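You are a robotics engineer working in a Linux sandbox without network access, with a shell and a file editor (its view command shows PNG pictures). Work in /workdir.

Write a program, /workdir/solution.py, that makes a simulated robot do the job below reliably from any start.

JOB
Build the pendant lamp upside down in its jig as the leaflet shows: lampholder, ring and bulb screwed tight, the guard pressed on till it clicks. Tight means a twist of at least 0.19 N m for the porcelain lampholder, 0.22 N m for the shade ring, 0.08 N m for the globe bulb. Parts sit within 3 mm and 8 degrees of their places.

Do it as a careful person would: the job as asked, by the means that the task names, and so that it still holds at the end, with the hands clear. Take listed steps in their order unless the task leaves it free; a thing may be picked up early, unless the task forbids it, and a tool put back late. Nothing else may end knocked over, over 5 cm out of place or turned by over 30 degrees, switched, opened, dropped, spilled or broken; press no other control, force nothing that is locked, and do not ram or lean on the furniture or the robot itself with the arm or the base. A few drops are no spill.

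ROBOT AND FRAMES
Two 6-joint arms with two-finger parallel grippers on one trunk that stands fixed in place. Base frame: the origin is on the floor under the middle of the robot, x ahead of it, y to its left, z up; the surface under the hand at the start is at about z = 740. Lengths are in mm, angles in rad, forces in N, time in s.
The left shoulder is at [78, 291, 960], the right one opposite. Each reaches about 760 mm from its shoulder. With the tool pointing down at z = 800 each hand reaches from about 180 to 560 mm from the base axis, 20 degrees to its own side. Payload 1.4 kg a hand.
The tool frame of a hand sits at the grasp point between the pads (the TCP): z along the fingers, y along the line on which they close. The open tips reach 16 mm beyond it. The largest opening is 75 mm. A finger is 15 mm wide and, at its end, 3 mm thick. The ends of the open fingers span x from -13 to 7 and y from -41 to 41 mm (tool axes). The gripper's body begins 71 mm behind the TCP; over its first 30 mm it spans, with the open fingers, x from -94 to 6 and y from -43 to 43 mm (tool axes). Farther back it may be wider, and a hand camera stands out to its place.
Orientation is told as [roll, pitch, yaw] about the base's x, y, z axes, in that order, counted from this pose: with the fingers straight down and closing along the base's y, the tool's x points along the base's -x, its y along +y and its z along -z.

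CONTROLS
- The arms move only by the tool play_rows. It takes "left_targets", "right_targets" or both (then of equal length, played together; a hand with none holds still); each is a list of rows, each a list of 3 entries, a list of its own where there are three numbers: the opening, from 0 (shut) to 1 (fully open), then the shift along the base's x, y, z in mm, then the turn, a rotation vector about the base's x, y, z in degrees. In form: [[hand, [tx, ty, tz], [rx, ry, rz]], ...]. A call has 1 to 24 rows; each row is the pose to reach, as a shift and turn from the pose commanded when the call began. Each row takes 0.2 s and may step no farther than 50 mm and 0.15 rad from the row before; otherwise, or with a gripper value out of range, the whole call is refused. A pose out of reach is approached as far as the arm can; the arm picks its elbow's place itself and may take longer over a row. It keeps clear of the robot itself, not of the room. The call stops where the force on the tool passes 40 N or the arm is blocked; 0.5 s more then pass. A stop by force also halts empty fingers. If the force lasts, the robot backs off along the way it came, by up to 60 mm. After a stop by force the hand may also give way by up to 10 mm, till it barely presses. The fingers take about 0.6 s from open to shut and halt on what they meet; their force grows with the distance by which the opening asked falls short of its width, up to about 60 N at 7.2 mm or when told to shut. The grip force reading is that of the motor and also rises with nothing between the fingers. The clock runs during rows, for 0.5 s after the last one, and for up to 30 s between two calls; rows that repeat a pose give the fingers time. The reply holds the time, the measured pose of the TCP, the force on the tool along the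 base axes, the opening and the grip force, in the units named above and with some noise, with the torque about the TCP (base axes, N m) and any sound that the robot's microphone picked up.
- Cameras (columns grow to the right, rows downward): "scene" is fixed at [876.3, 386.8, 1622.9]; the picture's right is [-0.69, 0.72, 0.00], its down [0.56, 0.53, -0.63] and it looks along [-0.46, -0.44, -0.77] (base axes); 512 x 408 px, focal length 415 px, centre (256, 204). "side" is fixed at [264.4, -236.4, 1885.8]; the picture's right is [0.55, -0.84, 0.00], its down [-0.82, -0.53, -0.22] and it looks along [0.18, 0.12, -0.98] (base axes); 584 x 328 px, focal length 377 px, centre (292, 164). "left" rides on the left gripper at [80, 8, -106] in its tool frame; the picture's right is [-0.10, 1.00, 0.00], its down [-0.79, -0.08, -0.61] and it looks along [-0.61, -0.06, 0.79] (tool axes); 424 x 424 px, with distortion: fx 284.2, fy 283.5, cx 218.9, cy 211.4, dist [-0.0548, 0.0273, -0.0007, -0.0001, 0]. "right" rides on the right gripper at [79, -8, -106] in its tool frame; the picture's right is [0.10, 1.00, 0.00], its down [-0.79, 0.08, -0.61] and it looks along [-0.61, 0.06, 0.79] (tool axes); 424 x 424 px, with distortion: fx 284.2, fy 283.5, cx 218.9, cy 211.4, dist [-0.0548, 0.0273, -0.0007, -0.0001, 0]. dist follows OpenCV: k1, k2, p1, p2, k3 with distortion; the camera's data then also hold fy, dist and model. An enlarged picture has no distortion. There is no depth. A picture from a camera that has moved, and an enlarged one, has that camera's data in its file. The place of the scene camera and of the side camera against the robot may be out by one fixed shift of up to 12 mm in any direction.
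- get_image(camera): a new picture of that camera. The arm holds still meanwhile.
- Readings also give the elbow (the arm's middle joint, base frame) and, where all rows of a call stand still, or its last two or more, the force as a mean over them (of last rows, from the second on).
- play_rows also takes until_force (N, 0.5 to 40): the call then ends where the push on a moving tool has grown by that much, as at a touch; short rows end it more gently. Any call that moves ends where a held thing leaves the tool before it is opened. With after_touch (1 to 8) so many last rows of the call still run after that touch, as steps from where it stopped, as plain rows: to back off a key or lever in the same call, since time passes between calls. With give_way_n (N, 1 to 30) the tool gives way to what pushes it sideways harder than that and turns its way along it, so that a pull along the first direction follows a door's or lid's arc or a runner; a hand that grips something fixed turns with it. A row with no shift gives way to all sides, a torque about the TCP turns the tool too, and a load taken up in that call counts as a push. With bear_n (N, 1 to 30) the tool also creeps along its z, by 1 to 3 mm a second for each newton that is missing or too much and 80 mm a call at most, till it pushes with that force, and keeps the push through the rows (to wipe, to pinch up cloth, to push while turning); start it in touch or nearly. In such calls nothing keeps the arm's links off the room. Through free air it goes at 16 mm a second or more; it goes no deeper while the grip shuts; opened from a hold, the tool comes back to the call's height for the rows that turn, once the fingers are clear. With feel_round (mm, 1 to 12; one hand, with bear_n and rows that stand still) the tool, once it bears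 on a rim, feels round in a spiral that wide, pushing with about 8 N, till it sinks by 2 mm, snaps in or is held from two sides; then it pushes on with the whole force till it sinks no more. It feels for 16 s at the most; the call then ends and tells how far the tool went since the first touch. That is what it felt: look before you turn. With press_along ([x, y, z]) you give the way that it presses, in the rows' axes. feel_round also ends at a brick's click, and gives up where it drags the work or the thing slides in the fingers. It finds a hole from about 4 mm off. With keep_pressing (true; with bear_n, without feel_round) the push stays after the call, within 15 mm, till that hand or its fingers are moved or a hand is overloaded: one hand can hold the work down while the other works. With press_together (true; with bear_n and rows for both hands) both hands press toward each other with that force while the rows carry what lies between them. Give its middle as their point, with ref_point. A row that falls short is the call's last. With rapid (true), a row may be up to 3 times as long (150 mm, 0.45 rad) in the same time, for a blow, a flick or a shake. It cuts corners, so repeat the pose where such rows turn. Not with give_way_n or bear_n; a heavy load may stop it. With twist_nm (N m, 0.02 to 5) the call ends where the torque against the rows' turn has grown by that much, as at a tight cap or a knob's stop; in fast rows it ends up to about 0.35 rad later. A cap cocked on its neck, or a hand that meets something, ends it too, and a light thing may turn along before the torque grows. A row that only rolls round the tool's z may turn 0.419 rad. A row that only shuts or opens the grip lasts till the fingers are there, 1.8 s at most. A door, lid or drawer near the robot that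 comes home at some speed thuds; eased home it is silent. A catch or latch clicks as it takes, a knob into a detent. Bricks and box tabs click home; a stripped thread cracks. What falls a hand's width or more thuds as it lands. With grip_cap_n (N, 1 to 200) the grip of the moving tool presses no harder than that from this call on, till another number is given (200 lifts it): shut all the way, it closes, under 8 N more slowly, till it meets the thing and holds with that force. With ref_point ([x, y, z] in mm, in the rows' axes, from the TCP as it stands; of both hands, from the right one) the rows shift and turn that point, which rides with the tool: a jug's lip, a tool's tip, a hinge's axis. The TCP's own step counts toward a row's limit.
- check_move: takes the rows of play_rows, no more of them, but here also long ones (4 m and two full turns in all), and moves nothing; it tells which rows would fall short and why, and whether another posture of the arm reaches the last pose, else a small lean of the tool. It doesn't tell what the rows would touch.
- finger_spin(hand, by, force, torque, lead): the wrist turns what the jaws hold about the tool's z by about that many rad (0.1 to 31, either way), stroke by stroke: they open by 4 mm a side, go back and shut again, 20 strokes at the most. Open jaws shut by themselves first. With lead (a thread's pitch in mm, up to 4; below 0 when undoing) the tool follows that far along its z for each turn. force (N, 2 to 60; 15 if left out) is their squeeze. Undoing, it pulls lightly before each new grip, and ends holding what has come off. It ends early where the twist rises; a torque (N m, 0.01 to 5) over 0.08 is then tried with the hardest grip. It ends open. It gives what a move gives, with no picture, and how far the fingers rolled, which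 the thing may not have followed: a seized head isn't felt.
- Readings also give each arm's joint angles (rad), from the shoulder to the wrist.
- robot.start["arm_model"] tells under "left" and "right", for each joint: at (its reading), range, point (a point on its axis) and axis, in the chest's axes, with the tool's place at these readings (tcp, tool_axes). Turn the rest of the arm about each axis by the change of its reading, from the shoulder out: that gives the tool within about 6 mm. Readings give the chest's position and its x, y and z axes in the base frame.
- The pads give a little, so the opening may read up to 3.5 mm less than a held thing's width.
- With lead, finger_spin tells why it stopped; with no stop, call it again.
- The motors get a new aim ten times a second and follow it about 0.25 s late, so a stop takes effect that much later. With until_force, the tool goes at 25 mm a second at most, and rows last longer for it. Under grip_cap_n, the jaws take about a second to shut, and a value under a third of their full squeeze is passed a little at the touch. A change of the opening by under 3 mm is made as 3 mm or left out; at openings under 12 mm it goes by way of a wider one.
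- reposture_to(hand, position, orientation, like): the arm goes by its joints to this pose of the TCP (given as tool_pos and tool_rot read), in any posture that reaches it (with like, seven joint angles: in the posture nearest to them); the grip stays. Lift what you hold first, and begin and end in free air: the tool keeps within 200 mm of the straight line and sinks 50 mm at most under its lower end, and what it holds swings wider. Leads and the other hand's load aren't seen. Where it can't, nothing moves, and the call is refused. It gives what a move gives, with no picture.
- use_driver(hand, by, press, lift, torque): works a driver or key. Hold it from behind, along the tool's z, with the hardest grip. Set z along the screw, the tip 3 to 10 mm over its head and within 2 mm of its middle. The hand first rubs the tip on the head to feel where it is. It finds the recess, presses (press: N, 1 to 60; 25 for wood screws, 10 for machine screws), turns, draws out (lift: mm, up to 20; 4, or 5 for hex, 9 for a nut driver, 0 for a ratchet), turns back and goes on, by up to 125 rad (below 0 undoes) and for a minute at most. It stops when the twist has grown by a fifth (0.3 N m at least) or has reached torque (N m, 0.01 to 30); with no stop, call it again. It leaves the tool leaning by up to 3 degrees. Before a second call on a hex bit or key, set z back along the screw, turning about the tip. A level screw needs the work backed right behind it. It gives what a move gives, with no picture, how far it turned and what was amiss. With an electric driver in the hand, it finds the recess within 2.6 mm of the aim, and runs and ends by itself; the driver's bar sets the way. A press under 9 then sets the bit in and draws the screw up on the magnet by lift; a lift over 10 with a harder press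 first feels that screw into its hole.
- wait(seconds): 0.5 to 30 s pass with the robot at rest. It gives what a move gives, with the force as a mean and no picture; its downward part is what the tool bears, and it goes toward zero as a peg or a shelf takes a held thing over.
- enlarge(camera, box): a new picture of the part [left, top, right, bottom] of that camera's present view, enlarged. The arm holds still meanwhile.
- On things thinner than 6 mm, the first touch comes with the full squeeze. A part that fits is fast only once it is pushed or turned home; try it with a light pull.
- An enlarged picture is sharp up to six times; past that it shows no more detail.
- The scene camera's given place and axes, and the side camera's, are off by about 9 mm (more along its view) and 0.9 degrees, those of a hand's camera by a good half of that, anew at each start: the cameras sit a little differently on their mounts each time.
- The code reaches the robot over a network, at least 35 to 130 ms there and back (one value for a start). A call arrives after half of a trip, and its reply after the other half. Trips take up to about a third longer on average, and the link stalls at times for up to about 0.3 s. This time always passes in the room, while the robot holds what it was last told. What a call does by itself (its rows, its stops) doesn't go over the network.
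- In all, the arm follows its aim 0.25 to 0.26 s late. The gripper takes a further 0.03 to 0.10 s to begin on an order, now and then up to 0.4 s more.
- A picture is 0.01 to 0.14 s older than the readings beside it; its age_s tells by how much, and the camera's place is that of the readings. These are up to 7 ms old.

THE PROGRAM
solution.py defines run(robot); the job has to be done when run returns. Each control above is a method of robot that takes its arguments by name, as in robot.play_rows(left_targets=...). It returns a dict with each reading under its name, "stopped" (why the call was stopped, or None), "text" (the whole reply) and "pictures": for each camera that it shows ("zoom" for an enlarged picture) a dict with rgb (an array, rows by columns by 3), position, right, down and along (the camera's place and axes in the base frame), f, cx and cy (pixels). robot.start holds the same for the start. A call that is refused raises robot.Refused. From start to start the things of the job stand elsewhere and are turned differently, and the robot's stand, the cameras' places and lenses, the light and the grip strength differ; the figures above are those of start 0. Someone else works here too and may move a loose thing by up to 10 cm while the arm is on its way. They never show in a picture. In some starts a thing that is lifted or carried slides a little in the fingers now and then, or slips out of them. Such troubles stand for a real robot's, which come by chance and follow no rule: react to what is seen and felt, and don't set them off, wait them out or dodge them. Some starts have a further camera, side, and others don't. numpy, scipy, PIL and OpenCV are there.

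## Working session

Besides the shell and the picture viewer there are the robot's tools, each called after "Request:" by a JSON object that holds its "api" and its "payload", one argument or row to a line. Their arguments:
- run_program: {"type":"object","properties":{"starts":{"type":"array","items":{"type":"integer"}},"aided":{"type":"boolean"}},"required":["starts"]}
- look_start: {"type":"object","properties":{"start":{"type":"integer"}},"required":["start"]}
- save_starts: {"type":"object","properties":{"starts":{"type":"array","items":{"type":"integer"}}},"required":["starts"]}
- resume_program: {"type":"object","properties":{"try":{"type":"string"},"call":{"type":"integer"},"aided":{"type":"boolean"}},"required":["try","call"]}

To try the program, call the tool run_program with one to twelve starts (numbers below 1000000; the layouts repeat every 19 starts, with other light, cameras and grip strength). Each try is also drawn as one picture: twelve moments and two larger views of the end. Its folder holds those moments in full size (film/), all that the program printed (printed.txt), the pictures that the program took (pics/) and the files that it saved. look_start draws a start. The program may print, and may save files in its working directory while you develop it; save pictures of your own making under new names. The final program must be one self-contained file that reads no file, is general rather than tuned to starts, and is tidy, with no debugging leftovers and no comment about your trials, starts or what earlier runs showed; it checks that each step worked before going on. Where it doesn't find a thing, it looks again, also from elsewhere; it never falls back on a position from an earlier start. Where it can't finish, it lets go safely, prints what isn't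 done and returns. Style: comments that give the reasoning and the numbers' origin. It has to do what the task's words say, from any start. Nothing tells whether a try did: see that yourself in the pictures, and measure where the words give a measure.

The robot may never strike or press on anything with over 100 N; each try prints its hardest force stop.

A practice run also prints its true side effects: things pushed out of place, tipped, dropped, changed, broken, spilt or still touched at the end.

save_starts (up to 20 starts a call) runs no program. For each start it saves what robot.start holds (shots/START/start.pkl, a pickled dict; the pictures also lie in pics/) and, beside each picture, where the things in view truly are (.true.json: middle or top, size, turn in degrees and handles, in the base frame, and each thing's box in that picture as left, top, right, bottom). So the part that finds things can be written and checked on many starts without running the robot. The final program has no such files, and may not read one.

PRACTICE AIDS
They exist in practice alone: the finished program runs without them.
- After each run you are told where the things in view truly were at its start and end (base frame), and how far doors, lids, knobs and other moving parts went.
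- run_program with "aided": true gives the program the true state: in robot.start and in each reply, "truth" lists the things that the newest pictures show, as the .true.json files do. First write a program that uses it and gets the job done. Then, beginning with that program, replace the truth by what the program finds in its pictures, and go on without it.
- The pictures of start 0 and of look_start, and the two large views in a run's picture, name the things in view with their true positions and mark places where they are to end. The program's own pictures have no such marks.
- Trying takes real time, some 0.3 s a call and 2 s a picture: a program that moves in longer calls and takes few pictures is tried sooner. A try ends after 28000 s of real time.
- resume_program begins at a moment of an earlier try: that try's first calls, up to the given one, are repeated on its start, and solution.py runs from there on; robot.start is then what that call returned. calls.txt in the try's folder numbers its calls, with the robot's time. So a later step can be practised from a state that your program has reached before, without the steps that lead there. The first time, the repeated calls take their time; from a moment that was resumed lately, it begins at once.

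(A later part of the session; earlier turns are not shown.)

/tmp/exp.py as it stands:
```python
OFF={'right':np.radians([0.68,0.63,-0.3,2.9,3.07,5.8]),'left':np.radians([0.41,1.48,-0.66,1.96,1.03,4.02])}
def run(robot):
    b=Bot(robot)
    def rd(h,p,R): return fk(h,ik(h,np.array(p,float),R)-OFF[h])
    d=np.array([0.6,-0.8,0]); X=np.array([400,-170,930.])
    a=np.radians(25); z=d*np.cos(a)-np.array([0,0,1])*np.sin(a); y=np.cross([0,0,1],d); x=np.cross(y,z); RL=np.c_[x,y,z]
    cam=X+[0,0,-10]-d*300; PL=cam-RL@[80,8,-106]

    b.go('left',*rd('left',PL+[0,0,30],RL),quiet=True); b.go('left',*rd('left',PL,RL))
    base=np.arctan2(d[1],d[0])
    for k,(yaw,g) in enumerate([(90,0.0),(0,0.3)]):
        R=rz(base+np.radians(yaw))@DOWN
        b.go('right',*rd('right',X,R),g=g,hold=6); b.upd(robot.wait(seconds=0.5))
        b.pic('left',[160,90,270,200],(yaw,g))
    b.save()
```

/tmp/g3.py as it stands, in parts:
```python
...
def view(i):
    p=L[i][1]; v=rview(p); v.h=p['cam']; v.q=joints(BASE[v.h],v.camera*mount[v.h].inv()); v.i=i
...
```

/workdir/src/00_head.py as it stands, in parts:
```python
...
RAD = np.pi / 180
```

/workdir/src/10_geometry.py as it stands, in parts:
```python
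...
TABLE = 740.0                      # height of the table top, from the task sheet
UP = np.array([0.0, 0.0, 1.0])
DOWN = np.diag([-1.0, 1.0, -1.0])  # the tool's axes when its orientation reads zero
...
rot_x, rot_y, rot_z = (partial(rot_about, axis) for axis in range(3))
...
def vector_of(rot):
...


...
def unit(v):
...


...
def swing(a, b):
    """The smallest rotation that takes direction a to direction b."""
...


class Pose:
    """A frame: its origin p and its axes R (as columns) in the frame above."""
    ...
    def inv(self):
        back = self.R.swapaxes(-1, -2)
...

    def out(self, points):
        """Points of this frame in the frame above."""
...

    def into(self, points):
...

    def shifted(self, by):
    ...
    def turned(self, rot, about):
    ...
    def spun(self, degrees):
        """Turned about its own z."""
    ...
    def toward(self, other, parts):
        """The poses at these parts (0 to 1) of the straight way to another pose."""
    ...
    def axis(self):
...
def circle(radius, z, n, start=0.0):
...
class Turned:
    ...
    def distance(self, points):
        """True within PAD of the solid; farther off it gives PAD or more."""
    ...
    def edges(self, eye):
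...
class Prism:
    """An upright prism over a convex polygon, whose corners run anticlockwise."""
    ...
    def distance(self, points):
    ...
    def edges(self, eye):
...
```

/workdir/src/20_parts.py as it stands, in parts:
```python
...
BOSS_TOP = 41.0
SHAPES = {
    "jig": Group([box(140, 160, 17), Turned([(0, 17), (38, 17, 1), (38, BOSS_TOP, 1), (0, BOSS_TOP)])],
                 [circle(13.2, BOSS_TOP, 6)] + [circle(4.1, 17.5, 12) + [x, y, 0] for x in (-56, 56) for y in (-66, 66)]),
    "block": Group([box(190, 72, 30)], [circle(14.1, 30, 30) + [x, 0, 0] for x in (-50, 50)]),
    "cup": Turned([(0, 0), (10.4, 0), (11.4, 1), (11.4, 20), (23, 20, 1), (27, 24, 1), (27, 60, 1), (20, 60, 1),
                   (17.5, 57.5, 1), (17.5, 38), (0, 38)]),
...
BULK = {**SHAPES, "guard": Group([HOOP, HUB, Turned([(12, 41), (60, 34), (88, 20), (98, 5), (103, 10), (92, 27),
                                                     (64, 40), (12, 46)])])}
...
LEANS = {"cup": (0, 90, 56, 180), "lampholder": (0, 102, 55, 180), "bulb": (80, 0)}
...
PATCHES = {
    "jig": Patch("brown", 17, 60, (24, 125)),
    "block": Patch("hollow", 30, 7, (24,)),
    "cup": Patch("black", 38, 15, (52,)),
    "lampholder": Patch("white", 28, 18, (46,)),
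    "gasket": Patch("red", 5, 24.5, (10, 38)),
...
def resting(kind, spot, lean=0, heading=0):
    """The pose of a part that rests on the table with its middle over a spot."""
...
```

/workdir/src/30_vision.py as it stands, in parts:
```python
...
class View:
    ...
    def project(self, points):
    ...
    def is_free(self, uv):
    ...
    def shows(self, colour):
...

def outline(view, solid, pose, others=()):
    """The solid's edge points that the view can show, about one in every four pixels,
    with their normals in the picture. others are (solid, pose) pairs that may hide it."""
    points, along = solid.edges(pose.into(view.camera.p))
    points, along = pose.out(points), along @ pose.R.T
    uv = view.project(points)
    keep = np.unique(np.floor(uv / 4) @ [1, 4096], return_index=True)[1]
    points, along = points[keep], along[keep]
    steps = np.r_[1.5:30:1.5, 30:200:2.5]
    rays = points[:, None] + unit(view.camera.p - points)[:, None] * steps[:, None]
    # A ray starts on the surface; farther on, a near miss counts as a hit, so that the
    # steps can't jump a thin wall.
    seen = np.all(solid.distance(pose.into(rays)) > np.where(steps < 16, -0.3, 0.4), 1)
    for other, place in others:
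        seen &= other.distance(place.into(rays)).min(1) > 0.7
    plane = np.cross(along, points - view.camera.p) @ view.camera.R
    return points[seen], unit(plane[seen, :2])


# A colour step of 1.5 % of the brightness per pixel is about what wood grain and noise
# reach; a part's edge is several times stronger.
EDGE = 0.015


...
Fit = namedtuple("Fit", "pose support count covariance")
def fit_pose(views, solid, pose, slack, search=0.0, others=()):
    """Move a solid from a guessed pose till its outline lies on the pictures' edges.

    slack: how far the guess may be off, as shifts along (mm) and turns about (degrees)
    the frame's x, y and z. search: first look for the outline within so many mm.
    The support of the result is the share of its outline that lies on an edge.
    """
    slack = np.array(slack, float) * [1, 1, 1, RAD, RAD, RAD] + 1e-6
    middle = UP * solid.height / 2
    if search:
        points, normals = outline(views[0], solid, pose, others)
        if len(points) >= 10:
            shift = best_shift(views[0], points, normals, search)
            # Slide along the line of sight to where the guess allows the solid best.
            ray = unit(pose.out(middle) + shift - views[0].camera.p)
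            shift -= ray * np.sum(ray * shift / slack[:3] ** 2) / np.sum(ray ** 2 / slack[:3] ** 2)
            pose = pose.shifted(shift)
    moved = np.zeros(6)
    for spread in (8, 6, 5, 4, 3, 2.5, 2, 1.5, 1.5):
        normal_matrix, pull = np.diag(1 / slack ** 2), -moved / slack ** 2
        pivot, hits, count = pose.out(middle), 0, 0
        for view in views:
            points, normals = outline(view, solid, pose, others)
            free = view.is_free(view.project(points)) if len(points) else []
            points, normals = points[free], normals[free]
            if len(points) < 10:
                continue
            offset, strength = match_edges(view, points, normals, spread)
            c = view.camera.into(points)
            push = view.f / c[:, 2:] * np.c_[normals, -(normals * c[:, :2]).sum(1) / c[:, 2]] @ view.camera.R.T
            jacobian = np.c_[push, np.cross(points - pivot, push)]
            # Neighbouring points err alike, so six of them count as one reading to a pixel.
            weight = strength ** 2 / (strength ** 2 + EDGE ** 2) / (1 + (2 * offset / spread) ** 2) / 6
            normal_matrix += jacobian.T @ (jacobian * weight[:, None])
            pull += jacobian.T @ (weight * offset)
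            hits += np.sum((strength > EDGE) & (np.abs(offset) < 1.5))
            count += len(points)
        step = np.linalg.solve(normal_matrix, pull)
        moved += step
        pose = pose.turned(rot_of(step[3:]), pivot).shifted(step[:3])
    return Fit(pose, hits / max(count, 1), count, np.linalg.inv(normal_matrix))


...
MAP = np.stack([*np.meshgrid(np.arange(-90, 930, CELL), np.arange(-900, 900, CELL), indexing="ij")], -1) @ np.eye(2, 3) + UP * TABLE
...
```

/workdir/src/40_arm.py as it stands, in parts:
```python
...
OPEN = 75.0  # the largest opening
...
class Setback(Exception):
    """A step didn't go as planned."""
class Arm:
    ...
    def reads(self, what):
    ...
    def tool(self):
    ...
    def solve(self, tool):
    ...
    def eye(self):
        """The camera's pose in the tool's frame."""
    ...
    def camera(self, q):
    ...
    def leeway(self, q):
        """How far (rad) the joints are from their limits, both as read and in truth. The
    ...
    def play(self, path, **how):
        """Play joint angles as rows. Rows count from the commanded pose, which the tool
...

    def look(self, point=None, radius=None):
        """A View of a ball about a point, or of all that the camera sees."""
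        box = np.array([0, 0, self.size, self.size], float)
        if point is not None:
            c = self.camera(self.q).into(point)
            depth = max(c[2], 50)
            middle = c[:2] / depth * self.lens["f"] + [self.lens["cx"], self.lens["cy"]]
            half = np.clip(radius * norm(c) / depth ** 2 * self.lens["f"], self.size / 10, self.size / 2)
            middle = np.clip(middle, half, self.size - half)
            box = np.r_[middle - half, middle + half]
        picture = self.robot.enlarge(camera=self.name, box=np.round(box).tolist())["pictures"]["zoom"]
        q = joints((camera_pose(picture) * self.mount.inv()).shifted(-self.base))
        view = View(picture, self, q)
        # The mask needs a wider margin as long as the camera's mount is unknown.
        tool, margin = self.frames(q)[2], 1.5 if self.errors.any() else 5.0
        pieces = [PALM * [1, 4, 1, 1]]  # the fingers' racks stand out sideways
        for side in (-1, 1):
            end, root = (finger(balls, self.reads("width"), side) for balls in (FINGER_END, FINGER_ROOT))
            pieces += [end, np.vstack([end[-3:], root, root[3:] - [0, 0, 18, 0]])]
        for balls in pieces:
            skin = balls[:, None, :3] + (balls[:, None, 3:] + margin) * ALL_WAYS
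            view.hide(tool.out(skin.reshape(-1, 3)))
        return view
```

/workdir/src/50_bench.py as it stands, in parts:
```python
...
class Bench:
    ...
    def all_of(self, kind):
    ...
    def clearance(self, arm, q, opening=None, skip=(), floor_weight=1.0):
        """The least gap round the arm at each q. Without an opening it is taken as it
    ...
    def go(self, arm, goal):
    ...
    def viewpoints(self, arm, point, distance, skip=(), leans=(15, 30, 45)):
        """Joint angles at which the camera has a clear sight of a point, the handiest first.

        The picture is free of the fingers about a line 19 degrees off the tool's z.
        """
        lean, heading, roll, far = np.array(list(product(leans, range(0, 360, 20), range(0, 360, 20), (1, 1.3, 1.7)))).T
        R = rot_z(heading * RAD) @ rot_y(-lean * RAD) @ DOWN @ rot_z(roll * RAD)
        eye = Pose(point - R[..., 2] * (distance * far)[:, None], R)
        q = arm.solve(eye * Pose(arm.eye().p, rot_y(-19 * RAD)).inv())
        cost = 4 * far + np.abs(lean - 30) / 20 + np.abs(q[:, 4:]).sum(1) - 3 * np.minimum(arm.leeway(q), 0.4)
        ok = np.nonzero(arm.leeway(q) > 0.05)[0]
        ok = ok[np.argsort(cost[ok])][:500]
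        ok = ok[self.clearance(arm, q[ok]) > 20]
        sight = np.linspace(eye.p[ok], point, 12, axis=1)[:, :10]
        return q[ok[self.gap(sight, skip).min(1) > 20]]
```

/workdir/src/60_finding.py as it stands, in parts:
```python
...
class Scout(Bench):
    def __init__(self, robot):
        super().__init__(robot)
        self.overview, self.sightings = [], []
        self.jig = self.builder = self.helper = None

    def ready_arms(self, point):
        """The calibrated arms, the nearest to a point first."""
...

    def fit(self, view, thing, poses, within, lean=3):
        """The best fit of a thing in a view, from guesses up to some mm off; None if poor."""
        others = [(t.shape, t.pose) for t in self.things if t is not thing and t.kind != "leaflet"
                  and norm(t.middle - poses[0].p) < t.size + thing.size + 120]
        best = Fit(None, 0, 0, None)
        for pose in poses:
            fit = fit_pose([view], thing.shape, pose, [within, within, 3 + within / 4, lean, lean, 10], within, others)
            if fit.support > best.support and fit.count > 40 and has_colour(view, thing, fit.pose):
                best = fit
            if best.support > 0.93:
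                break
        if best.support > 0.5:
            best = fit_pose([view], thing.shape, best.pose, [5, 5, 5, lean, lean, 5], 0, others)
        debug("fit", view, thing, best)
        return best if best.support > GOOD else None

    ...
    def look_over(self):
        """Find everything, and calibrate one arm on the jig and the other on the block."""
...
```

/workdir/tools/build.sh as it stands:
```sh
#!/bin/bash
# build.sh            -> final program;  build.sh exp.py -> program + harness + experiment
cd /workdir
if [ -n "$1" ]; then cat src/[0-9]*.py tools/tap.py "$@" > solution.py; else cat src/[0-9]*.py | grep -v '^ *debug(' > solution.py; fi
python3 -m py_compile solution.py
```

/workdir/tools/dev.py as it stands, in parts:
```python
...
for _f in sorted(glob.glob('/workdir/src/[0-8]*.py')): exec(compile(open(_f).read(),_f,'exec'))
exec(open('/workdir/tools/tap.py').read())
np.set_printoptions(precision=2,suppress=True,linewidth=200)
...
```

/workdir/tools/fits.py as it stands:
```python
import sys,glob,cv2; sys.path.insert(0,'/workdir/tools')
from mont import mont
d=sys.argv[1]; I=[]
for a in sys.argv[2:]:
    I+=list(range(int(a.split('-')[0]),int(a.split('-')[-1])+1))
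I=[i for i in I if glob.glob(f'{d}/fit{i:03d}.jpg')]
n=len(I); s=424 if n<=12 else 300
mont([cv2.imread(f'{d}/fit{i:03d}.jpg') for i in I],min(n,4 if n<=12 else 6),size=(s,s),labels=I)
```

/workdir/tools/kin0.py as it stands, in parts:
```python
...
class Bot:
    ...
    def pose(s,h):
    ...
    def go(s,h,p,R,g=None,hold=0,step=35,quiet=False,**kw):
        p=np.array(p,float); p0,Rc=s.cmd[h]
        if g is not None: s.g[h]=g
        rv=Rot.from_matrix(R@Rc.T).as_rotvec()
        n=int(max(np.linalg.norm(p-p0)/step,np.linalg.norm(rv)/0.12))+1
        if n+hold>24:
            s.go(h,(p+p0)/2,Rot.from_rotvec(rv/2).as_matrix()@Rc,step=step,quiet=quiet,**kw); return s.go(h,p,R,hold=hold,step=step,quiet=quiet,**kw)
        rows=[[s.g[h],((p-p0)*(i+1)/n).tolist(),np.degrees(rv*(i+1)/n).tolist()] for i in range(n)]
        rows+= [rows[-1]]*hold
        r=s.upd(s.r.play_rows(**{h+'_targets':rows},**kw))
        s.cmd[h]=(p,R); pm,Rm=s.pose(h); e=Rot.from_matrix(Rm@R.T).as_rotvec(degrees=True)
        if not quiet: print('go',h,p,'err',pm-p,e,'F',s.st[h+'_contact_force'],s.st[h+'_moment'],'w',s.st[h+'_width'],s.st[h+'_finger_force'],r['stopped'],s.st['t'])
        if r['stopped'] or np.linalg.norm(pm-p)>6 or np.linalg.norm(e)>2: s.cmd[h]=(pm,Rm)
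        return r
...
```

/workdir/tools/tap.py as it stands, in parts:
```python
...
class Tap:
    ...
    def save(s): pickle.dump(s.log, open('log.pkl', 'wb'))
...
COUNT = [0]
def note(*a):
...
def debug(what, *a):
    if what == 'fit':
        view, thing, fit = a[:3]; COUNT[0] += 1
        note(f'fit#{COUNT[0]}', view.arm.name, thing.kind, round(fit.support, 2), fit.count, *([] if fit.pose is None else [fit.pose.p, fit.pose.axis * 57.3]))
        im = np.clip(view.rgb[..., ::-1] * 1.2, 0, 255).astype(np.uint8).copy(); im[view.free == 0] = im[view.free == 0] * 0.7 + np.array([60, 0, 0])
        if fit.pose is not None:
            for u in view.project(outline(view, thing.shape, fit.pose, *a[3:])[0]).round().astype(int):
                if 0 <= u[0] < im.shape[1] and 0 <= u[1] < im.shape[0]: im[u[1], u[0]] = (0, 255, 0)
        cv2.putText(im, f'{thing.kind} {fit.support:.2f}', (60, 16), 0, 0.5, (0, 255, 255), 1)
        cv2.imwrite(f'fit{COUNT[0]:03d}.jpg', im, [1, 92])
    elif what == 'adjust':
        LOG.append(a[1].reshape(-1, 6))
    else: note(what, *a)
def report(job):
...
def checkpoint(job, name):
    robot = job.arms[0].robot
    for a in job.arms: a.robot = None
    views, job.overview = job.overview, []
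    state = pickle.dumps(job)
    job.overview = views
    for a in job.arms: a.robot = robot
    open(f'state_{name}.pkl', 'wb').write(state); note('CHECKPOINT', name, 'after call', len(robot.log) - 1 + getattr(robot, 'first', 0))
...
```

View /tmp/a.png

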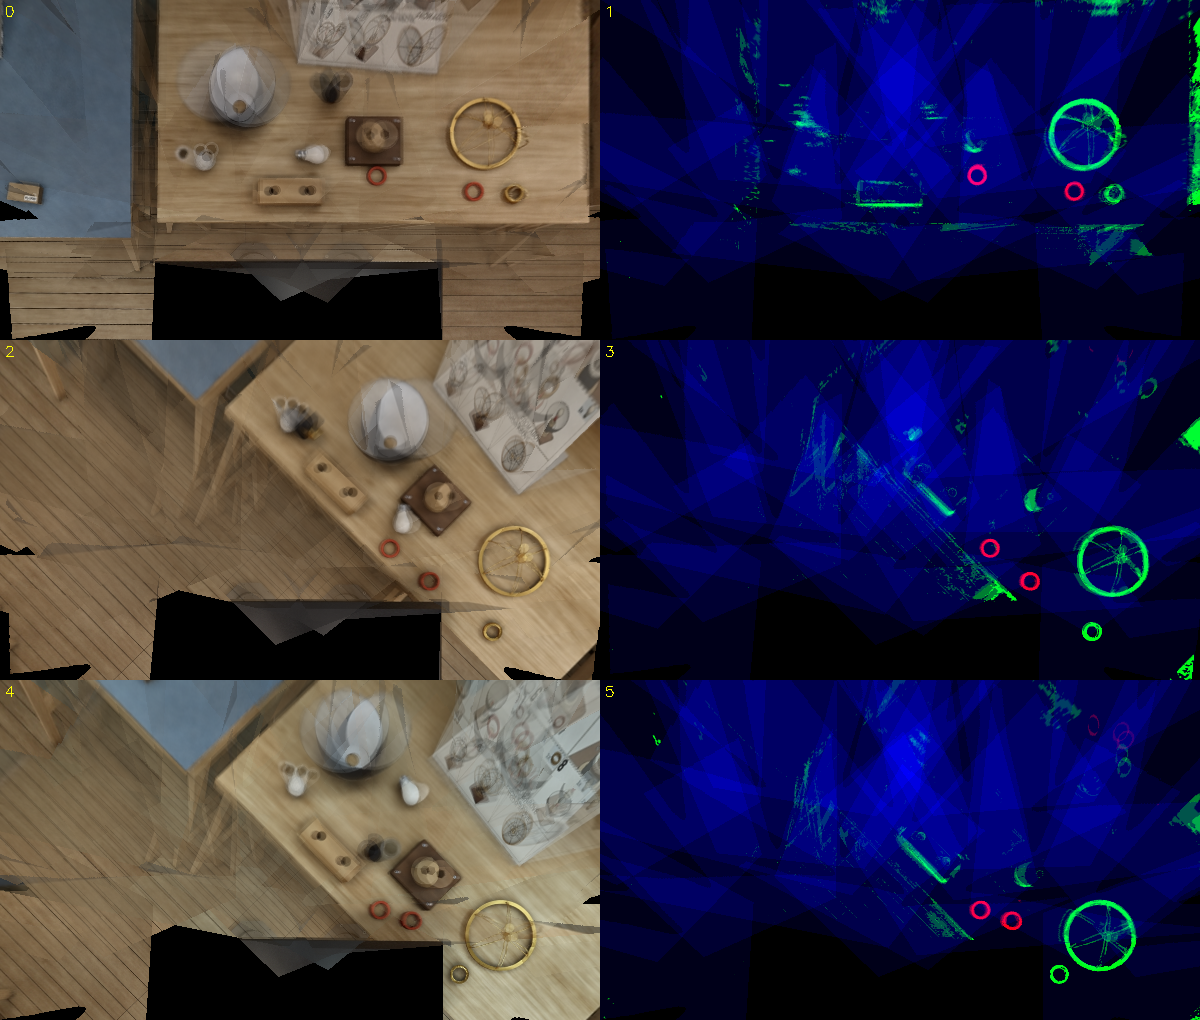

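```bash
cd /workdir && cat > /tmp/r2.py <<'E'
exec(open('/workdir/tools/dev.py').read())
job=pickle.load(open(f'/workdir/runs/011_start19/state_seen.pkl','rb'))
job.floor=TABLE+100
print(len(job.viewpoints(job.arms[1],np.array([354,-525,744.]),180)))
E
python3 /tmp/r2.py
python3 - <<'E'
import re
p='/workdir/src/50_bench.py'; s=open(p).read()
s=s.replace('''        ok = ok[np.argsort(cost[ok])][:500]
''','''        ok = ok[np.argsort(cost[ok])]
''')
open(p,'w').write(s)
p='/workdir/src/30_vision.py'; s=open(p).read()
old=s[s.index('def outline('):s.index('# A colour step of 1.5')]
new='''def outline(view, solid, pose, others=()):
    """The solid's edge points that the view can show, about one in every four pixels,
    their normals in the picture, and whether each has the solid itself behind it.
    others are (solid, pose) pairs that may hide it."""
    points, along = solid.edges(pose.into(view.camera.p))
    points, along = pose.out(points), along @ pose.R.T
    uv = view.project(points)
    keep = np.unique(np.floor(uv / 4) @ [1, 4096], return_index=True)[1]
    points, along = points[keep], along[keep]
    steps = np.r_[1.5:30:1.5, 30:200:2.5]
    rays = unit(view.camera.p - points)[:, None] * steps[:, None]
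    # A ray starts on the surface; farther on, a near miss counts as a hit, so that the
    # steps can't jump a thin wall.
    limit = np.where(steps < 16, -0.3, 0.4)
    seen = np.all(solid.distance(pose.into(points[:, None] + rays)) > limit, 1)
    for other, place in others:
        seen &= other.distance(place.into(points[:, None] + rays)).min(1) > 0.7
    points, along, rays = points[seen], along[seen], rays[seen]
    plane = np.cross(along, points - view.camera.p) @ view.camera.R
    return points, unit(plane[:, :2]), np.any(solid.distance(pose.into(points[:, None] - rays)) < limit, 1)


'''
s=s.replace(old,new)
s=s.replace('''        points, normals = outline(views[0], solid, pose, others)
''','''        points, normals, _ = outline(views[0], solid, pose, others)
''')
s=s.replace('''            points, normals = outline(view, solid, pose, others)
            free = view.is_free(view.project(points)) if len(points) else []
            points, normals = points[free], normals[free]
''','''            points, normals, inner = outline(view, solid, pose, others)
            free = view.is_free(view.project(points)) if len(points) else []
            points, normals, inner = points[free], normals[free], inner[free]
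''')
s=s.replace('''            hits += np.sum((strength > EDGE) & (np.abs(offset) < 1.5))
            count += len(points)
''','''            # An inner edge may have like colours on both sides, so a miss there says little.
            hit = (strength > EDGE) & (np.abs(offset) < 1.5)
            hits += hit.sum()
            count += np.where(inner & ~hit, 0.35, 1).sum()
''')
open(p,'w').write(s)
E
python3 /tmp/r2.py; cat tools/geofit.py
```

```text
0
214
from scipy.spatial import cKDTree
def rview(p): return View(p,Pose(p['position'],Rotation.from_matrix(np.c_[p['right'],p['down'],p['along']]).as_matrix()))
def found_edges(v,solid,pose,spread=2,others=()):
    P,N=outline(v,solid,pose,others); ok=v.is_free(v.project(P)); P,N=P[ok],N[ok]
    o,s=match_edges(v,P,N,spread); k=s>EDGE
    return (v.project(P)+N*o[:,None])[k],N[k],pose.into(P[k])
def geo_res(v,solid,pose,E):
    uv,N,P0=E
    P,T=solid.edges(pose.into(v.camera.p))
    j=cKDTree(np.c_[P,3*np.abs(np.cross(UP,unit(P*[1,1,0]))*T).sum(1)*0]).query(np.c_[P0,np.zeros(len(P0))])[1]
    P=pose.out(P[j]); T=T[j]@pose.R.T
    n=unit((np.cross(T,P-v.camera.p)@v.camera.R)[:,:2])
    n*=np.sign((n*N).sum(1))[:,None]
    return ((v.project(P)-uv)*n).sum(1)
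BASE={'left':np.array([60.,300,960]),'right':np.array([60.,-300,960])}
def mounts(S):
    m={}
    for h in BASE:
        p=S['pictures'][h]; T=Pose(S[h+'_tool_pos'],Rotation.from_euler('xyz',S[h+'_tool_rot']).as_matrix()@DOWN)
        m[h]=T.inv()*Pose(p['position'],Rotation.from_matrix(np.c_[p['right'],p['down'],p['along']]).as_matrix())
    return m
def calcam(y,h,q,mount):
    return links(BASE[h],q+y[:6]*RAD)[2]*Pose(mount[h].p+y[9:12],mount[h].R@rot_of(y[6:9]*RAD))
```

```bash
cd /workdir && python3 - <<'E'
p='/workdir/src/40_arm.py'; s=open(p).read()
s=s.replace('''    def look(self, point=None, radius=None):''','''    def glide(self, goal, step=12.0, rest=2, **how):
        """Take the tool straight to a pose, in rows of a few mm or a third as many degrees."""
        here = self.tool
        n = int(max(norm(goal.p - here.p), 3 * norm(vector_of(goal.R @ here.R.T)) / RAD) / step) + 1
        n = min(n, 24 - rest)
        return self.play(self.solve(here.toward(goal, np.minimum(np.arange(1, n + rest + 1) / n, 1))), **how)

    def set_jaws(self, opening, force=60):
        """Open to a width, or with opening 0 grip with a force. Returns the width reached."""
        self.opening = min(opening, OPEN)
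        self.play([self.q] * 4, grip_cap_n=force)
        return float(self.reads("width"))

    def look(self, point=None, radius=None):''')
open(p,'w').write(s)
p='/workdir/src/60_finding.py'; s=open(p).read()
s=s.replace('''        best = Fit(None, 0, 0, None)
''','''        if thing.kind == "block":  # the bulb may stand in it
            view.free[cv2.dilate(view.shows("white"), np.ones((7, 7))) > 0] = 0
        best = Fit(None, 0, 0, None)
''')
open(p,'w').write(s)
E
cat > src/70_handling.py <<'E'

# ---------------------------------------------------------------------------
# Handling: which hand takes a part how, and by way of where
# ---------------------------------------------------------------------------

# A part is taken at a height along its axis, across its middle or by its wall at some
# radius, with a point (tool x, z) of the pads. The fingers may be pitched from its axis,
# which gives reach; the pitches are listed with the handiest first.
Grip = namedtuple("Grip", "height radius pad width force pitches")
GRIPS = {
    "cup": Grip(42, 0, (-1, 2), 54, 40, (20, 30, 10, 40, 50, 60, 0, 75, 90, -15, -30, -60, -90)),
    "lampholder": Grip(42, 0, (0, 4), 40, 30, (20, 30, 10, 40, 50, 60, 0, 75, 100, -15, -30, -60, -100)),
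    "gasket": Grip(6.5, 0, (3, 13), 56, 2, (10, 0, 18, 30, 45)),
    "shade": Grip(66, 99, (-1, 4), 2, 60, (20, 10, 30, 40, 0, 50, 60)),
    "ring": Grip(9, 0, (2, 11), 55, 30, (10, 15, 0, 20, 30, 45)),
    "bulb": Grip(62.5, 0, (-2, 2), 47, 15, (25, 15, 35, 45, 55, 5, 68, 80, -15, -30, -55, -80)),
    "guard": Grip(56, 0, (1, 9), 25, 60, (30, 20, 40, 10, 0, 50)),
}
TURNS = np.arange(0, 360, 10)
HOVER = 70.0  # from this far off the camera sees a part whole, between the open fingers


def styles(kind):
    """The tool's poses in a part's frame, but for a turn about its axis."""
    grip = GRIPS[kind]
    pitch, side = np.array(list(product(grip.pitches, sorted({-grip.radius, grip.radius})))).T
    return Pose(np.c_[0 * side, side, 0 * side + grip.height], rot_y(-pitch * RAD) @ DOWN) * Pose([-grip.pad[0], 0, -grip.pad[1]])


def opening_for(kind):
    return min(GRIPS[kind].width + 22, OPEN)


def backed_off(tool, by):
    """Fingers come and go half way between straight up and along themselves."""
    return tool.shifted(unit(UP - tool.axis) * by)


def turns_of(pose):
    """The turns of a part about its axis that may serve: any if it stands; if it lies,
    those that leave its y level, as the fingers close along that."""
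    if pose.axis[2] > 0.95:
        return pose.spun(TURNS)
    x, y, z = pose.axis
    return Pose(pose.p, rot_z(np.arctan2(y, x)) @ rot_y(np.arccos(z))).spun([0, 180])


class Handler(Scout):
    def rate(self, arm, tools, opening, rise=35):
        """How well (up to 1; not at all from 0 down) the open hand gets to each tool pose,
        and has the reach to lift a part from it."""
        way = [tools, backed_off(tools, 20), backed_off(tools, HOVER), tools.shifted(UP * rise)]
        q = np.array([arm.solve(tool) for tool in way])
        score = np.minimum(arm.leeway(q).min(0) - 0.03, 0.4) / 0.4
        ok = score > 0
        gap = self.clearance(arm, q[:3, ok], opening, floor_weight=4) - [[0], [1], [8]]
        score[ok] = np.minimum(score[ok], gap.min(0) / 5)
        return score

    def options(self, thing, pose, rise=35):
        """For each arm and style of grip, the score and tool pose of its best turn, with
        the thing at a pose."""
        thing.pose, kept = pose, thing.pose
        tools = turns_of(pose)[:, None] * styles(thing.kind)
        scores = np.array([self.rate(arm, tools, opening_for(thing.kind), rise) for arm in self.arms])
        thing.pose = kept
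        return scores.max(1), tools[scores.argmax(1), np.arange(scores.shape[2])]

    def stages(self, thing):
        """Poses in which a part may be put down on the way. The table surely covers
        what lies between the things on it."""
        feet = np.vstack([t.pose.out(circle(0.5 * t.shape.radius, 0, 8)) for t in self.things if t.kind in PATCHES] + [self.table])
        self.table = np.c_[cv2.convexHull(feet[:, :2].astype(np.float32))[:, 0]] @ np.eye(2, 3) + UP * TABLE
        spots = MAP[::12, ::12].reshape(-1, 3)
        spots = spots[Prism(self.table, 0, 2 * TABLE).distance(spots) < 0]
        room = np.stack([circle(r, z, 16) for r in np.linspace(0, thing.size, 4) for z in (5, 35, 70)]).reshape(-1, 3)
        spots = spots[self.gap(spots[:, None] + room, [thing]).min(1) > 18]
        lean = LEANS.get(thing.kind, (0,))[0]
        poses = [resting(thing.kind, spot) for spot in spots if thing.kind != "bulb"]
        if thing.pose.axis[2] < 0.95 or lean:
            lean = lean or LEANS[thing.kind][1]
            poses += [resting(thing.kind, spot, lean, heading) for spot in spots[::3] for heading in range(0, 360, 45)]
        return poses

    def next_hop(self, thing, goal):
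        """The arm, its tool pose and the place to take a part to next, on the cheapest way to
        where goal (scores by arm and style) is met. The place is None for the goal itself."""
        awkward = np.linspace(0, 0.5, goal.shape[1])

        def hop(a, b):
            score = np.minimum(a, b)
            return np.where(score > 0, 2 - np.minimum(score, 1) + awkward, np.inf)

        here, tools = self.options(thing, thing.pose)
        cost, place = hop(here, goal), None
        if not np.isfinite(cost).any():
            poses = self.stages(thing)
            scores = np.array([self.options(thing, pose)[0] for pose in poses]).reshape((-1,) + goal.shape)
            remaining = hop(scores, goal).min((1, 2))
            between = hop(scores[:, None], scores).min((2, 3))
            for _ in range(2):
                remaining = np.minimum(remaining, (between + remaining).min(1))
            costs = hop(here, scores) + remaining[:, None, None]
            if not np.isfinite(costs).any():
                raise Setback(f"no hand can take the {thing.kind} where it has to go")
            best = costs.min((1, 2)).argmin()
            cost, place = costs[best], poses[best]
        a, style = np.unravel_index(cost.argmin(), cost.shape)
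        debug("hop", thing.kind, self.arms[a].name, GRIPS[thing.kind].pitches[style // (1 + (GRIPS[thing.kind].radius > 0))], cost.min(), place and (place.p, place.axis))
        return self.arms[a], tools[a, style], place
E
python3 - <<'E'
p='/workdir/src/60_finding.py'; s=open(p).read()
s=s.replace('''        self.jig = self.builder = self.helper = None
''','''        self.jig = self.builder = self.helper = None
        self.table = np.zeros((0, 3))
''')
open(p,'w').write(s)
E
cat > tools/plan_test.py <<'E'
exec(open('/workdir/tools/dev.py').read())
L=pickle.load(open('/workdir/tools/layouts.pkl','rb'))
print([t['name'] for t in L[0]], L[0][-1], L[1][0], L[16][6])
E
python3 tools/plan_test.py
```

```text
['socket cup', 'shade gasket', 'dome shade', 'shade gasket', 'porcelain lampholder', 'shade ring', 'globe bulb', 'wire guard', 'parts block'] {'name': 'parts block', 'centre': [355.0, 30.0, 755.0], 'size': [190.0, 72.0, 30.0], 'yaw': -90.0, 'tilt': 0, 'foot_top_z': [740.0, 770.0], 'box': [54, 91, 209, 166]} {'name': 'socket cup', 'centre': [365.0, -221.0, 766.0], 'size': [54.0, 54.0, 60.0], 'yaw': 130.0, 'tilt': 57, 'foot_top_z': [720.0, 811.0], 'box': [-1, 164, 51, 209]} {'name': 'globe bulb', 'centre': [510.0, 18.0, 787.0], 'size': [47.0, 47.0, 86.0], 'yaw': -146.0, 'tilt': 0, 'foot_top_z': [744.0, 830.0], 'box': [167, 225, 200, 268]}
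```

```bash
cd /workdir && cat >> src/70_handling.py <<'E'

    def refit(self, arm, thing, within=12):
        """Look at a resting thing from where the arm is, and note its pose. Whether it was there."""
        fit = self.fit(arm.look(thing.middle, thing.size + within), thing, [thing.pose], within, lean=1, depth=1)
        if fit:
            thing.pose = fit.pose
        return fit is not None

    def check_hold(self, arm, within=6, lean=5):
        """See how the held part sits in the fingers."""
        thing = arm.held
        view = arm.look(thing.middle, thing.size + within)
        fit = self.fit(view, thing, [thing.pose], within, lean, depth=2)
        if not fit:
            raise Setback(f"the {thing.kind} isn't in the fingers as it should be")
        debug("hold", thing.kind, (arm.tool.inv() * fit.pose).out(UP * GRIPS[thing.kind].height), arm.hold.out(UP * GRIPS[thing.kind].height), arm.hold.R.T @ (arm.tool.inv() * fit.pose).axis / RAD)
        thing.pose, arm.hold = fit.pose, arm.tool.inv() * fit.pose

    def take(self, thing, arm, tool):
        """Grip a part with the tool at about this pose."""
        grip = GRIPS[thing.kind]
        arm.opening = opening_for(thing.kind)
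        self.go(arm, arm.solve(backed_off(tool, HOVER)))
        for height in (25, 0):
            middle, axis = thing.middle, thing.pose.axis
            if not self.refit(arm, thing):
                raise Setback(f"the {thing.kind} isn't where it was")
            tool = tool.turned(swing(axis, thing.pose.axis), middle).shifted(thing.middle - middle)
            if arm.glide(backed_off(tool, height), step=8):
                raise Setback(f"the fingers met something on their way to the {thing.kind}")
        width = arm.set_jaws(0, grip.force)
        debug("grip", thing.kind, width, arm.reads("finger_force"), arm.tool.p - tool.p)
        if not grip.width - 6 < width < grip.width + 3:
            raise Setback(f"the fingers closed to {width:.0f} mm on the {thing.kind}")
        arm.held, arm.hold = thing, arm.tool.inv() * thing.pose

    def lift(self, arm, by=35):
        if arm.glide(arm.tool.shifted(UP * by), step=8):
            raise Setback(f"the {arm.held.kind} can't be lifted")
        self.check_hold(arm)

    def bring(self, arm, pose, height, turns=None):
        """Carry the held part to some height over a pose, turned as suits the arm best."""
        thing = arm.held
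        tools = (turns_of(pose) if turns is None else pose.spun(turns)) * arm.hold.inv()
        thing.pose, kept = pose, thing.pose
        scores = self.rate(arm, tools, opening_for(thing.kind), height)
        thing.pose = kept
        debug("bring", scores.max(), scores.argmax())
        self.go(arm, arm.solve(tools[scores.argmax()].shifted(UP * height)))
        self.check_hold(arm)

    def align(self, arm, pose, height):
        """Set the held part's axis on that of a pose, some height above it."""
        held = arm.held.pose
        arm.glide(arm.tool.turned(swing(held.axis, pose.axis), held.p).shifted(pose.p + UP * height - held.p), step=6)

    def let_go(self, arm):
        thing, arm.held = arm.held, None
        arm.set_jaws(opening_for(thing.kind))
        arm.glide(backed_off(arm.tool, HOVER), step=8)
E
python3 - <<'E'
p='/workdir/src/60_finding.py'; s=open(p).read()
s=s.replace('def fit(self, view, thing, poses, within, lean=3):','def fit(self, view, thing, poses, within, lean=3, depth=None):')
s=s.replace('''            fit = fit_pose([view], thing.shape, pose, [within, within, 3 + within / 4, lean, lean, 10], within, others)''','''            fit = fit_pose([view], thing.shape, pose, [within, within, depth or 3 + within / 4, lean, lean, 10], within, others)''')
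s=s.replace('''        if best.support > 0.5:
''','''        if best.support > 0.5 and not depth:
''')
open(p,'w').write(s)
E
cat >> tools/tap.py <<'E'
def resume(robot, path, cls):
    job = pickle.load(open(path, 'rb')); job.__class__ = cls
    tap = Tap(robot); tap.first = getattr(job, 'calls', 0)
    if not hasattr(job, 'table'): job.table = np.zeros((0, 3))
    for a in job.arms: a.robot = tap; a.reply = robot.start if a.name + '_tool_pos' in robot.start else a.reply
    for t in job.things:
        if t.kind in SHAPES: t.shape, t.bulk = SHAPES[t.kind], BULK[t.kind]
    return job, tap
def state(arm, tag=''):
    r = arm.reply; n = arm.name
    note(tag, 't', r['t'], 'tool', arm.tool.p, 'part', arm.held.pose.p if arm.held else '', 'F', arm.reads('contact_force'), 'Fm', np.array(r.get(n + '_mean force', [])), 'M', arm.reads('moment'), 'w', arm.reads('width'), arm.reads('finger_force'), 'stop', r['stopped'], extra(r))
def extra(r):
    keys = ('t:', 'left_', 'right_', 'chest')
    return ' | '.join(l for l in r['text'].split('\n') if l.strip() and not l.startswith(keys))[:400]
def snap(arm, point, radius, tag):
    v = arm.look(point, radius); COUNT[0] += 1
    im = np.clip(v.rgb[..., ::-1] * 1.2, 0, 255).astype(np.uint8).copy(); cv2.putText(im, tag, (60, 16), 0, 0.5, (0, 255, 255), 1)
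    cv2.imwrite(f'fit{COUNT[0]:03d}.jpg', im, [1, 92]); note(f'snap#{COUNT[0]}', tag); return v
def guarded(f):
    import traceback
    def run(robot):
        box = []
        try: f(robot, box)
        except Exception: note(traceback.format_exc()[-1500:]); print('EXC')
        for t in box: t.save()
    return run
E
python3 - <<'E'
p='/workdir/tools/tap.py'; s=open(p).read()
s=s.replace("    state = pickle.dumps(job)\n","    job.calls = len(robot.log) - 1 + robot.first\n    state = pickle.dumps(job)\n")
open(p,'w').write(s)
E
cat > exp/look.py <<'E'
@guarded
def run(robot, box):
    robot = Tap(robot); job = Handler(robot); box.append(robot)
    job.look_over(); report(job); checkpoint(job, 'seen')
E
tools/build.sh exp/look.py; tail -3 runs/011_start19/calls.txt | cut -c1-200
```

```text
125 321.1 s enlarge
126 326.1 s play_rows
127 326.2 s enlarge
```

Request:
{"api": "run_program", "payload": {
  "starts": [19]
}}

```text
start 19: the program ran to its end; ended at 292 s after 117 calls; force stops 0; side effects: none; picture: runs/012_start19/film.png
truly, at the start (base frame, mm): socket cup middle [639.0, -94.0, 770.0], turned 78.0 degrees; shade gasket middle [409.0, -232.0, 744.0], turned 119.0 degrees; dome shade middle [618.0, 181.0, 777.0], turned 174.0 degrees; shade gasket middle [363.0, -524.0, 744.0], turned -69.0 degrees; porcelain lampholder middle [445.0, 287.0, 769.0], turned 33.0 degrees; shade ring middle [354.0, -641.0, 747.0], turned -98.0 degrees; globe bulb middle [464.0, -32.0, 759.0], turned 37.0 degrees; wire guard middle [533.0, -555.0, 771.0], turned -175.0 degrees; parts block middle [355.0, 30.0, 755.0], turned -90.0 degrees
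truly, at the end (base frame, mm): socket cup middle [639.0, -94.0, 770.0], turned 78.0 degrees; shade gasket middle [409.0, -232.0, 744.0], turned 119.0 degrees; dome shade middle [618.0, 181.0, 777.0], turned 174.0 degrees; shade gasket middle [363.0, -524.0, 744.0], turned -69.0 degrees; porcelain lampholder middle [445.0, 287.0, 769.0], turned 33.0 degrees; shade ring middle [354.0, -641.0, 747.0], turned -98.0 degrees; globe bulb middle [464.0, -32.0, 759.0], turned 37.0 degrees; wire guard middle [533.0, -555.0, 771.0], turned -175.0 degrees; oak floor sample middle [350.0, 820.0, 748.0], turned -98.0 degrees
```

```bash
cd /workdir && grep -v "jig\|fit.*block" runs/012_start19/dbg.txt | cut -c1-130; cat > exp/e1.py <<'E'
@guarded
def run(robot, box):
    job, tap = resume(robot, '/workdir/runs/012_start19/state_seen.pkl', Handler); box.append(tap)
    cup = job.all_of('cup')[0]
    seat = job.jig.pose * Pose([0, 0, BOSS_TOP - 20])
    goal = job.options(cup, seat.shifted(UP * 1))[0]; note(goal)
    arm, tool, place = job.next_hop(cup, goal)
    job.take(cup, arm, tool); state(arm, 'gripped'); job.lift(arm)
    job.bring(arm, seat, 45)
    job.refit(arm, job.jig); seat = job.jig.pose * Pose([0, 0, BOSS_TOP - 20])
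    job.align(arm, seat, 26); job.check_hold(arm); job.align(arm, seat, 24); state(arm, 'above')
    snap(arm, seat.p + UP * 22, 35, 'above')
    checkpoint(job, 'above')
    arm.glide(arm.tool.shifted(-UP * 12), step=1.5, rest=0, until_force=6); state(arm, 'touch')
    arm.reply = tap.wait(seconds=1); state(arm, 'wait'); note(arm.reply['text'])
    snap(arm, seat.p + UP * 22, 35, 'touch')
    for k in range(8):
        arm.glide(arm.tool.turned(rot_z(-9 * RAD), cup.pose.p), step=4, rest=0, bear_n=5, press_along=[0, 0, -1], twist_nm=0.3); state(arm, f'turn{k}')
    snap(arm, seat.p + UP * 22, 35, 'end')
E
tools/build.sh exp/e1.py
```

```text
fit#22 left shade 0.89 382.85 [615.92 179.97 738.5 ] [-0.05  0.14 57.3 ]
fit#23 right guard 0.86 466.15 [ 526.51 -561.39  742.35] [-0.18  0.69 57.3 ]
fit#24 right cup 0.86 294.59999999999997 [635.94 -96.21 739.99] [-0.33 -0.04 57.3 ]
fit#25 right bulb 0.84 164.05 [464.11   7.87 751.58] [ -4.7  -56.27   9.72]
fit#26 left lampholder 0.93 256.8 [442.29 287.28 742.28] [-0.45 -0.23 57.3 ]
fit#27 right ring 0.89 375.8 [ 349.43 -646.57  737.23] [-0.15  0.9  57.29]
fit#28 right gasket 0.98 378.85 [ 405.14 -235.53  738.62] [-0.75 -0.41 57.29]
fit#29 right gasket 1.0 389.04999999999995 [ 356.42 -527.71  740.69] [-0.22  0.69 57.3 ]
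left dq [ 0.1   0.43 -0.33  1.11  0.22  1.93] B [-0.45 -1.94 -3.81] [ 0.3  -0.41] cam [ 0.04  4.77 -0.39] [-0.41 -0.08  0.  ]
right dq [-0.16  0.53  0.01  1.28  0.8  -3.04] B [ 0.45  1.94 -3.61] [-0.06 -0.53] cam [ -0.18   4.29 -13.18] [0.22 0.31 0.17]
  block [350.94  29.47 755.  ] [0. 0. 1.]
  leaflet [ 832.78 -217.15  880.  ] [0. 0. 1.]
  shade [615.12 180.68 777.5 ] [0. 0. 1.]
  guard [ 526.37 -560.96  771.5 ] [0. 0. 1.]
  cup [635.45 -96.63 770.  ] [0. 0. 1.]
  bulb [460.58 -34.36 758.87] [-0.08 -0.98  0.17]
  lampholder [442.9  286.97 769.  ] [0. 0. 1.]
  ring [ 348.27 -645.28  747.3 ] [0. 0. 1.]
  gasket [ 404.38 -235.72  743.5 ] [0. 0. 1.]
  gasket [ 356.53 -527.61  743.5 ] [0. 0. 1.]
residual rms [0.81 1.27 0.76 0.78 0.86 0.37] max [1.92 4.03 2.41 2.11 2.67 0.88]
CHECKPOINT seen after call 117
```

Request:
{"api": "resume_program", "payload": {
  "try": "012_start19",
  "call": 117
}}

```text
start 19: the program ran to its end; ended at 331 s after 27 calls; force stops 0; side effects: lamp cup is still touched; picture: runs/013_start19/film.png
truly, at the start (base frame, mm): socket cup middle [639.0, -94.0, 770.0], turned 78.0 degrees; shade gasket middle [409.0, -232.0, 744.0], turned 119.0 degrees; dome shade middle [618.0, 181.0, 777.0], turned 174.0 degrees; shade gasket middle [363.0, -524.0, 744.0], turned -69.0 degrees; porcelain lampholder middle [445.0, 287.0, 769.0], turned 33.0 degrees; shade ring middle [354.0, -641.0, 747.0], turned -98.0 degrees; globe bulb middle [464.0, -32.0, 759.0], turned 37.0 degrees; wire guard middle [533.0, -555.0, 771.0], turned -175.0 degrees; parts block middle [355.0, 30.0, 755.0], turned -90.0 degrees
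truly, at the end (base frame, mm): socket cup middle [510.0, -220.0, 792.0], turned 24.0 degrees; shade gasket middle [409.0, -232.0, 744.0], turned 119.0 degrees; dome shade middle [618.0, 181.0, 777.0], turned 174.0 degrees; shade gasket middle [363.0, -524.0, 744.0], turned -69.0 degrees; porcelain lampholder middle [445.0, 287.0, 769.0], turned 33.0 degrees; shade ring middle [354.0, -641.0, 747.0], turned -98.0 degrees; globe bulb middle [464.0, -32.0, 759.0], turned 37.0 degrees; wire guard middle [533.0, -555.0, 771.0], turned -175.0 degrees; parts block middle [355.0, 30.0, 755.0], turned -90.0 degrees; lamp leaflet middle [831.0, -209.0, 873.0], turned -94.0 degrees; oak floor sample middle [350.0, 820.0, 748.0], turned -98.0 degrees
```

```bash
cd /workdir && cat runs/013_start19/dbg.txt | cut -c1-330; python3 tools/fits.py runs/013_start19 1-12
```

```text
[[-0.6  -0.6  -0.6  -0.6  -0.07  0.7  -0.6  -0.17 -0.   -0.6  -0.6  -0.6  -2.55]
 [ 1.    1.    1.    1.    1.    1.    0.81 -0.87 -0.11  0.94  0.94 -0.39 -2.07]]
hop cup right 40 1.125 None
fit#1 right cup 0.84 357.7 [635.31 -96.97 740.35] [-0.22 -0.03 57.3 ]
fit#2 right cup 0.81 380.04999999999995 [635.   -97.66 740.42] [-0.15  0.02 57.3 ]
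grip cup 52.6 35.7 [0.27 0.22 0.03]
gripped t 303.9 tool [633.1  -97.43 783.33] part [635.   -97.66 740.42] F [4.  1.8 1.4] Fm [1.09 0.57 0.64] M [0.   0.08 0.01] w 52.6 35.7 stop None right joints allow a turn about the tool's z of: [1.745, -2.443]
fit#3 right cup 0.77 349.2 [631.68 -97.83 771.21] [ 0.59  0.38 57.3 ]
hold cup [-1.46  0.76  1.48] [-0.78 -0.22  1.85] [-0.03  0.04 57.3 ]
bring 1.0 0
fit#4 right cup 0.78 351.35 [ 504.24 -223.42  806.75] [ 0.33 -0.05 57.3 ]
hold cup [-1.28  0.66  1.14] [-1.46  0.76  1.48] [-0.06  0.01 57.3 ]
fit#5 right jig 0.98 258.45 [ 505.51 -222.78  740.45] [-0.29 -0.   57.3 ]
fit#6 right cup 0.79 354.0 [ 505.93 -222.41  788.39] [-0.32 -0.1  57.3 ]
hold cup [-0.92  0.88  1.52] [-1.28  0.66  1.14] [ 0.1  -0.03 57.3 ]
above t 313.2 tool [ 504.11 -223.58  828.24] part [ 506.32 -222.79  785.7 ] F [ 0.8 -0.3  1.6] Fm [0.76 0.18 0.82] M [0.05 0.12 0.02] w 52.6 34.7 stop None right joints allow a turn about the tool's z of: [1.745, -2.269]
snap#7 above
CHECKPOINT above after call 132
touch t 314.6 tool [ 501.08 -224.09  823.5 ] part [ 502.78 -223.32  780.93] F [ 0.8  0.1 -2.7] Fm [] M [ 0.01 -0.07  0.03] w 52.6 35.8 stop stopped in row 4 (right hand): the force on the tool changed by as much as was asked; the commanded pose now lies on the row's line, as far along as the tool got right joints allow a turn ab
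wait t 316.2 tool [ 501.09 -224.09  823.4 ] part [ 502.78 -223.32  780.93] F [ 2.4  0.1 -1.7] Fm [ 2.1   0.24 -1.46] M [ 0.01  0.03 -0.03] w 52.6 35.4 stop None 
t: 316.2
left_tool_pos: [209.0, 512.5, 1018.3]
left_tool_rot: [0.005, -0.143, 0.96]
left_contact_force: [0.2, -1.8, -0.4]
left_mean force: [-0.57, -1.11, -1.3]
left_moment: [0.01, 0.05, 0.04]
left_width: 75.0
left_finger_force: 0.0
left_joint angles: [-0.956, -0.003, 0.0, 1.662, 1.34, 1.576, 0.003]
left_elbow: [70.9, 316.1, 1224.1]
right_tool_pos: [504.8, -218.8, 829.7]
right_tool_rot: [0.07, -0.716, -0.077]
right_contact_force: [2.4, 0.1, -1.7]
right_mean force: [2.1, 0.24, -1.46]
right_moment: [0.01, 0.03, -0.03]
right_width: 52.6
right_finger_force: 35.4
right_joint angles: [0.202, 0.438, 0.0, 2.054, -0.063, 1.684, 0.211]
right_elbow: [189.2, -273.9, 1199.1]
chest position: [0.2, 0.0, 960.1]
chest axes: [[1.0, 0.0, 0.0], [0.0, 1.0, 0.0], [0.0, 0.0, 1.0]]
snap#8 touch
turn0 t 318.7 tool [ 503.02 -223.75  819.83] part [ 505.27 -223.51  777.28] F [-5.8 -0.7  7.1] Fm [] M [0.01 0.08 0.1 ] w 52.6 35.2 stop None right joints allow a turn about the tool's z of: [1.745, -2.443]
turn1 t 320.7 tool [ 503.04 -223.63  819.98] part [ 505.29 -223.72  777.43] F [-6.7 -1.   6.8] Fm [] M [0.01 0.06 0.07] w 52.6 35.4 stop None right joints allow a turn about the tool's z of: [1.571, -2.618]
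turn2 t 322.7 tool [ 503.07 -223.24  819.92] part [ 505.34 -223.77  777.37] F [-6.2 -2.2  6.1] Fm [] M [0.01 0.02 0.02] w 52.6 35.3 stop None right joints allow a turn about the tool's z of: [1.396, -2.793]
turn3 t 324.7 tool [ 503.36 -222.86  819.62] part [ 505.53 -223.84  777.08] F [-5.4 -2.   5.7] Fm [] M [0.01 0.01 0.02] w 52.6 35.7 stop None right joints allow a turn about the tool's z of: [1.222, -2.967]
turn4 t 326.7 tool [ 503.2  -220.91  814.32] part [ 505.1  -221.62  771.76] F [-2.  -1.6 -1.7] Fm [] M [ 0.06 -0.05  0.07] w 52.6 34.9 stop None right joints allow a turn about the tool's z of: [0.873, -3.142]
turn5 t 328.7 tool [ 503.55 -222.22  802.94] part [ 505.42 -223.95  760.41] F [-6.4 -1.4  8.7] Fm [] M [ 0.35 -0.36  0.28] w 52.6 35.4 stop None right joints allow a turn about the tool's z of: [0.698, -3.491]
turn6 t 329.7 tool [ 504.05 -222.21  803.58] part [ 505.52 -224.3   761.05] F [2.5 1.8 2.1] Fm [] M [0.09 0.   0.06] w 52.6 36.1 stop stopped in row 3 (right hand): the torque grew by the amount asked; the commanded pose is now the measured one right joints allow a turn about the tool's z of: [0.698, -3.491] | stopped in row 3 (
turn7 t 330.8 tool [ 504.16 -221.9   803.38] part [ 505.39 -224.31  760.86] F [2.6 2.2 1.5] Fm [] M [0.12 0.05 0.02] w 52.6 36.7 stop stopped in row 3 (right hand): the torque grew by the amount asked; the commanded pose is now the measured one right joints allow a turn about the tool's z of: [0.698, -3.491] | stopped in row 3 (
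snap#9 end
```

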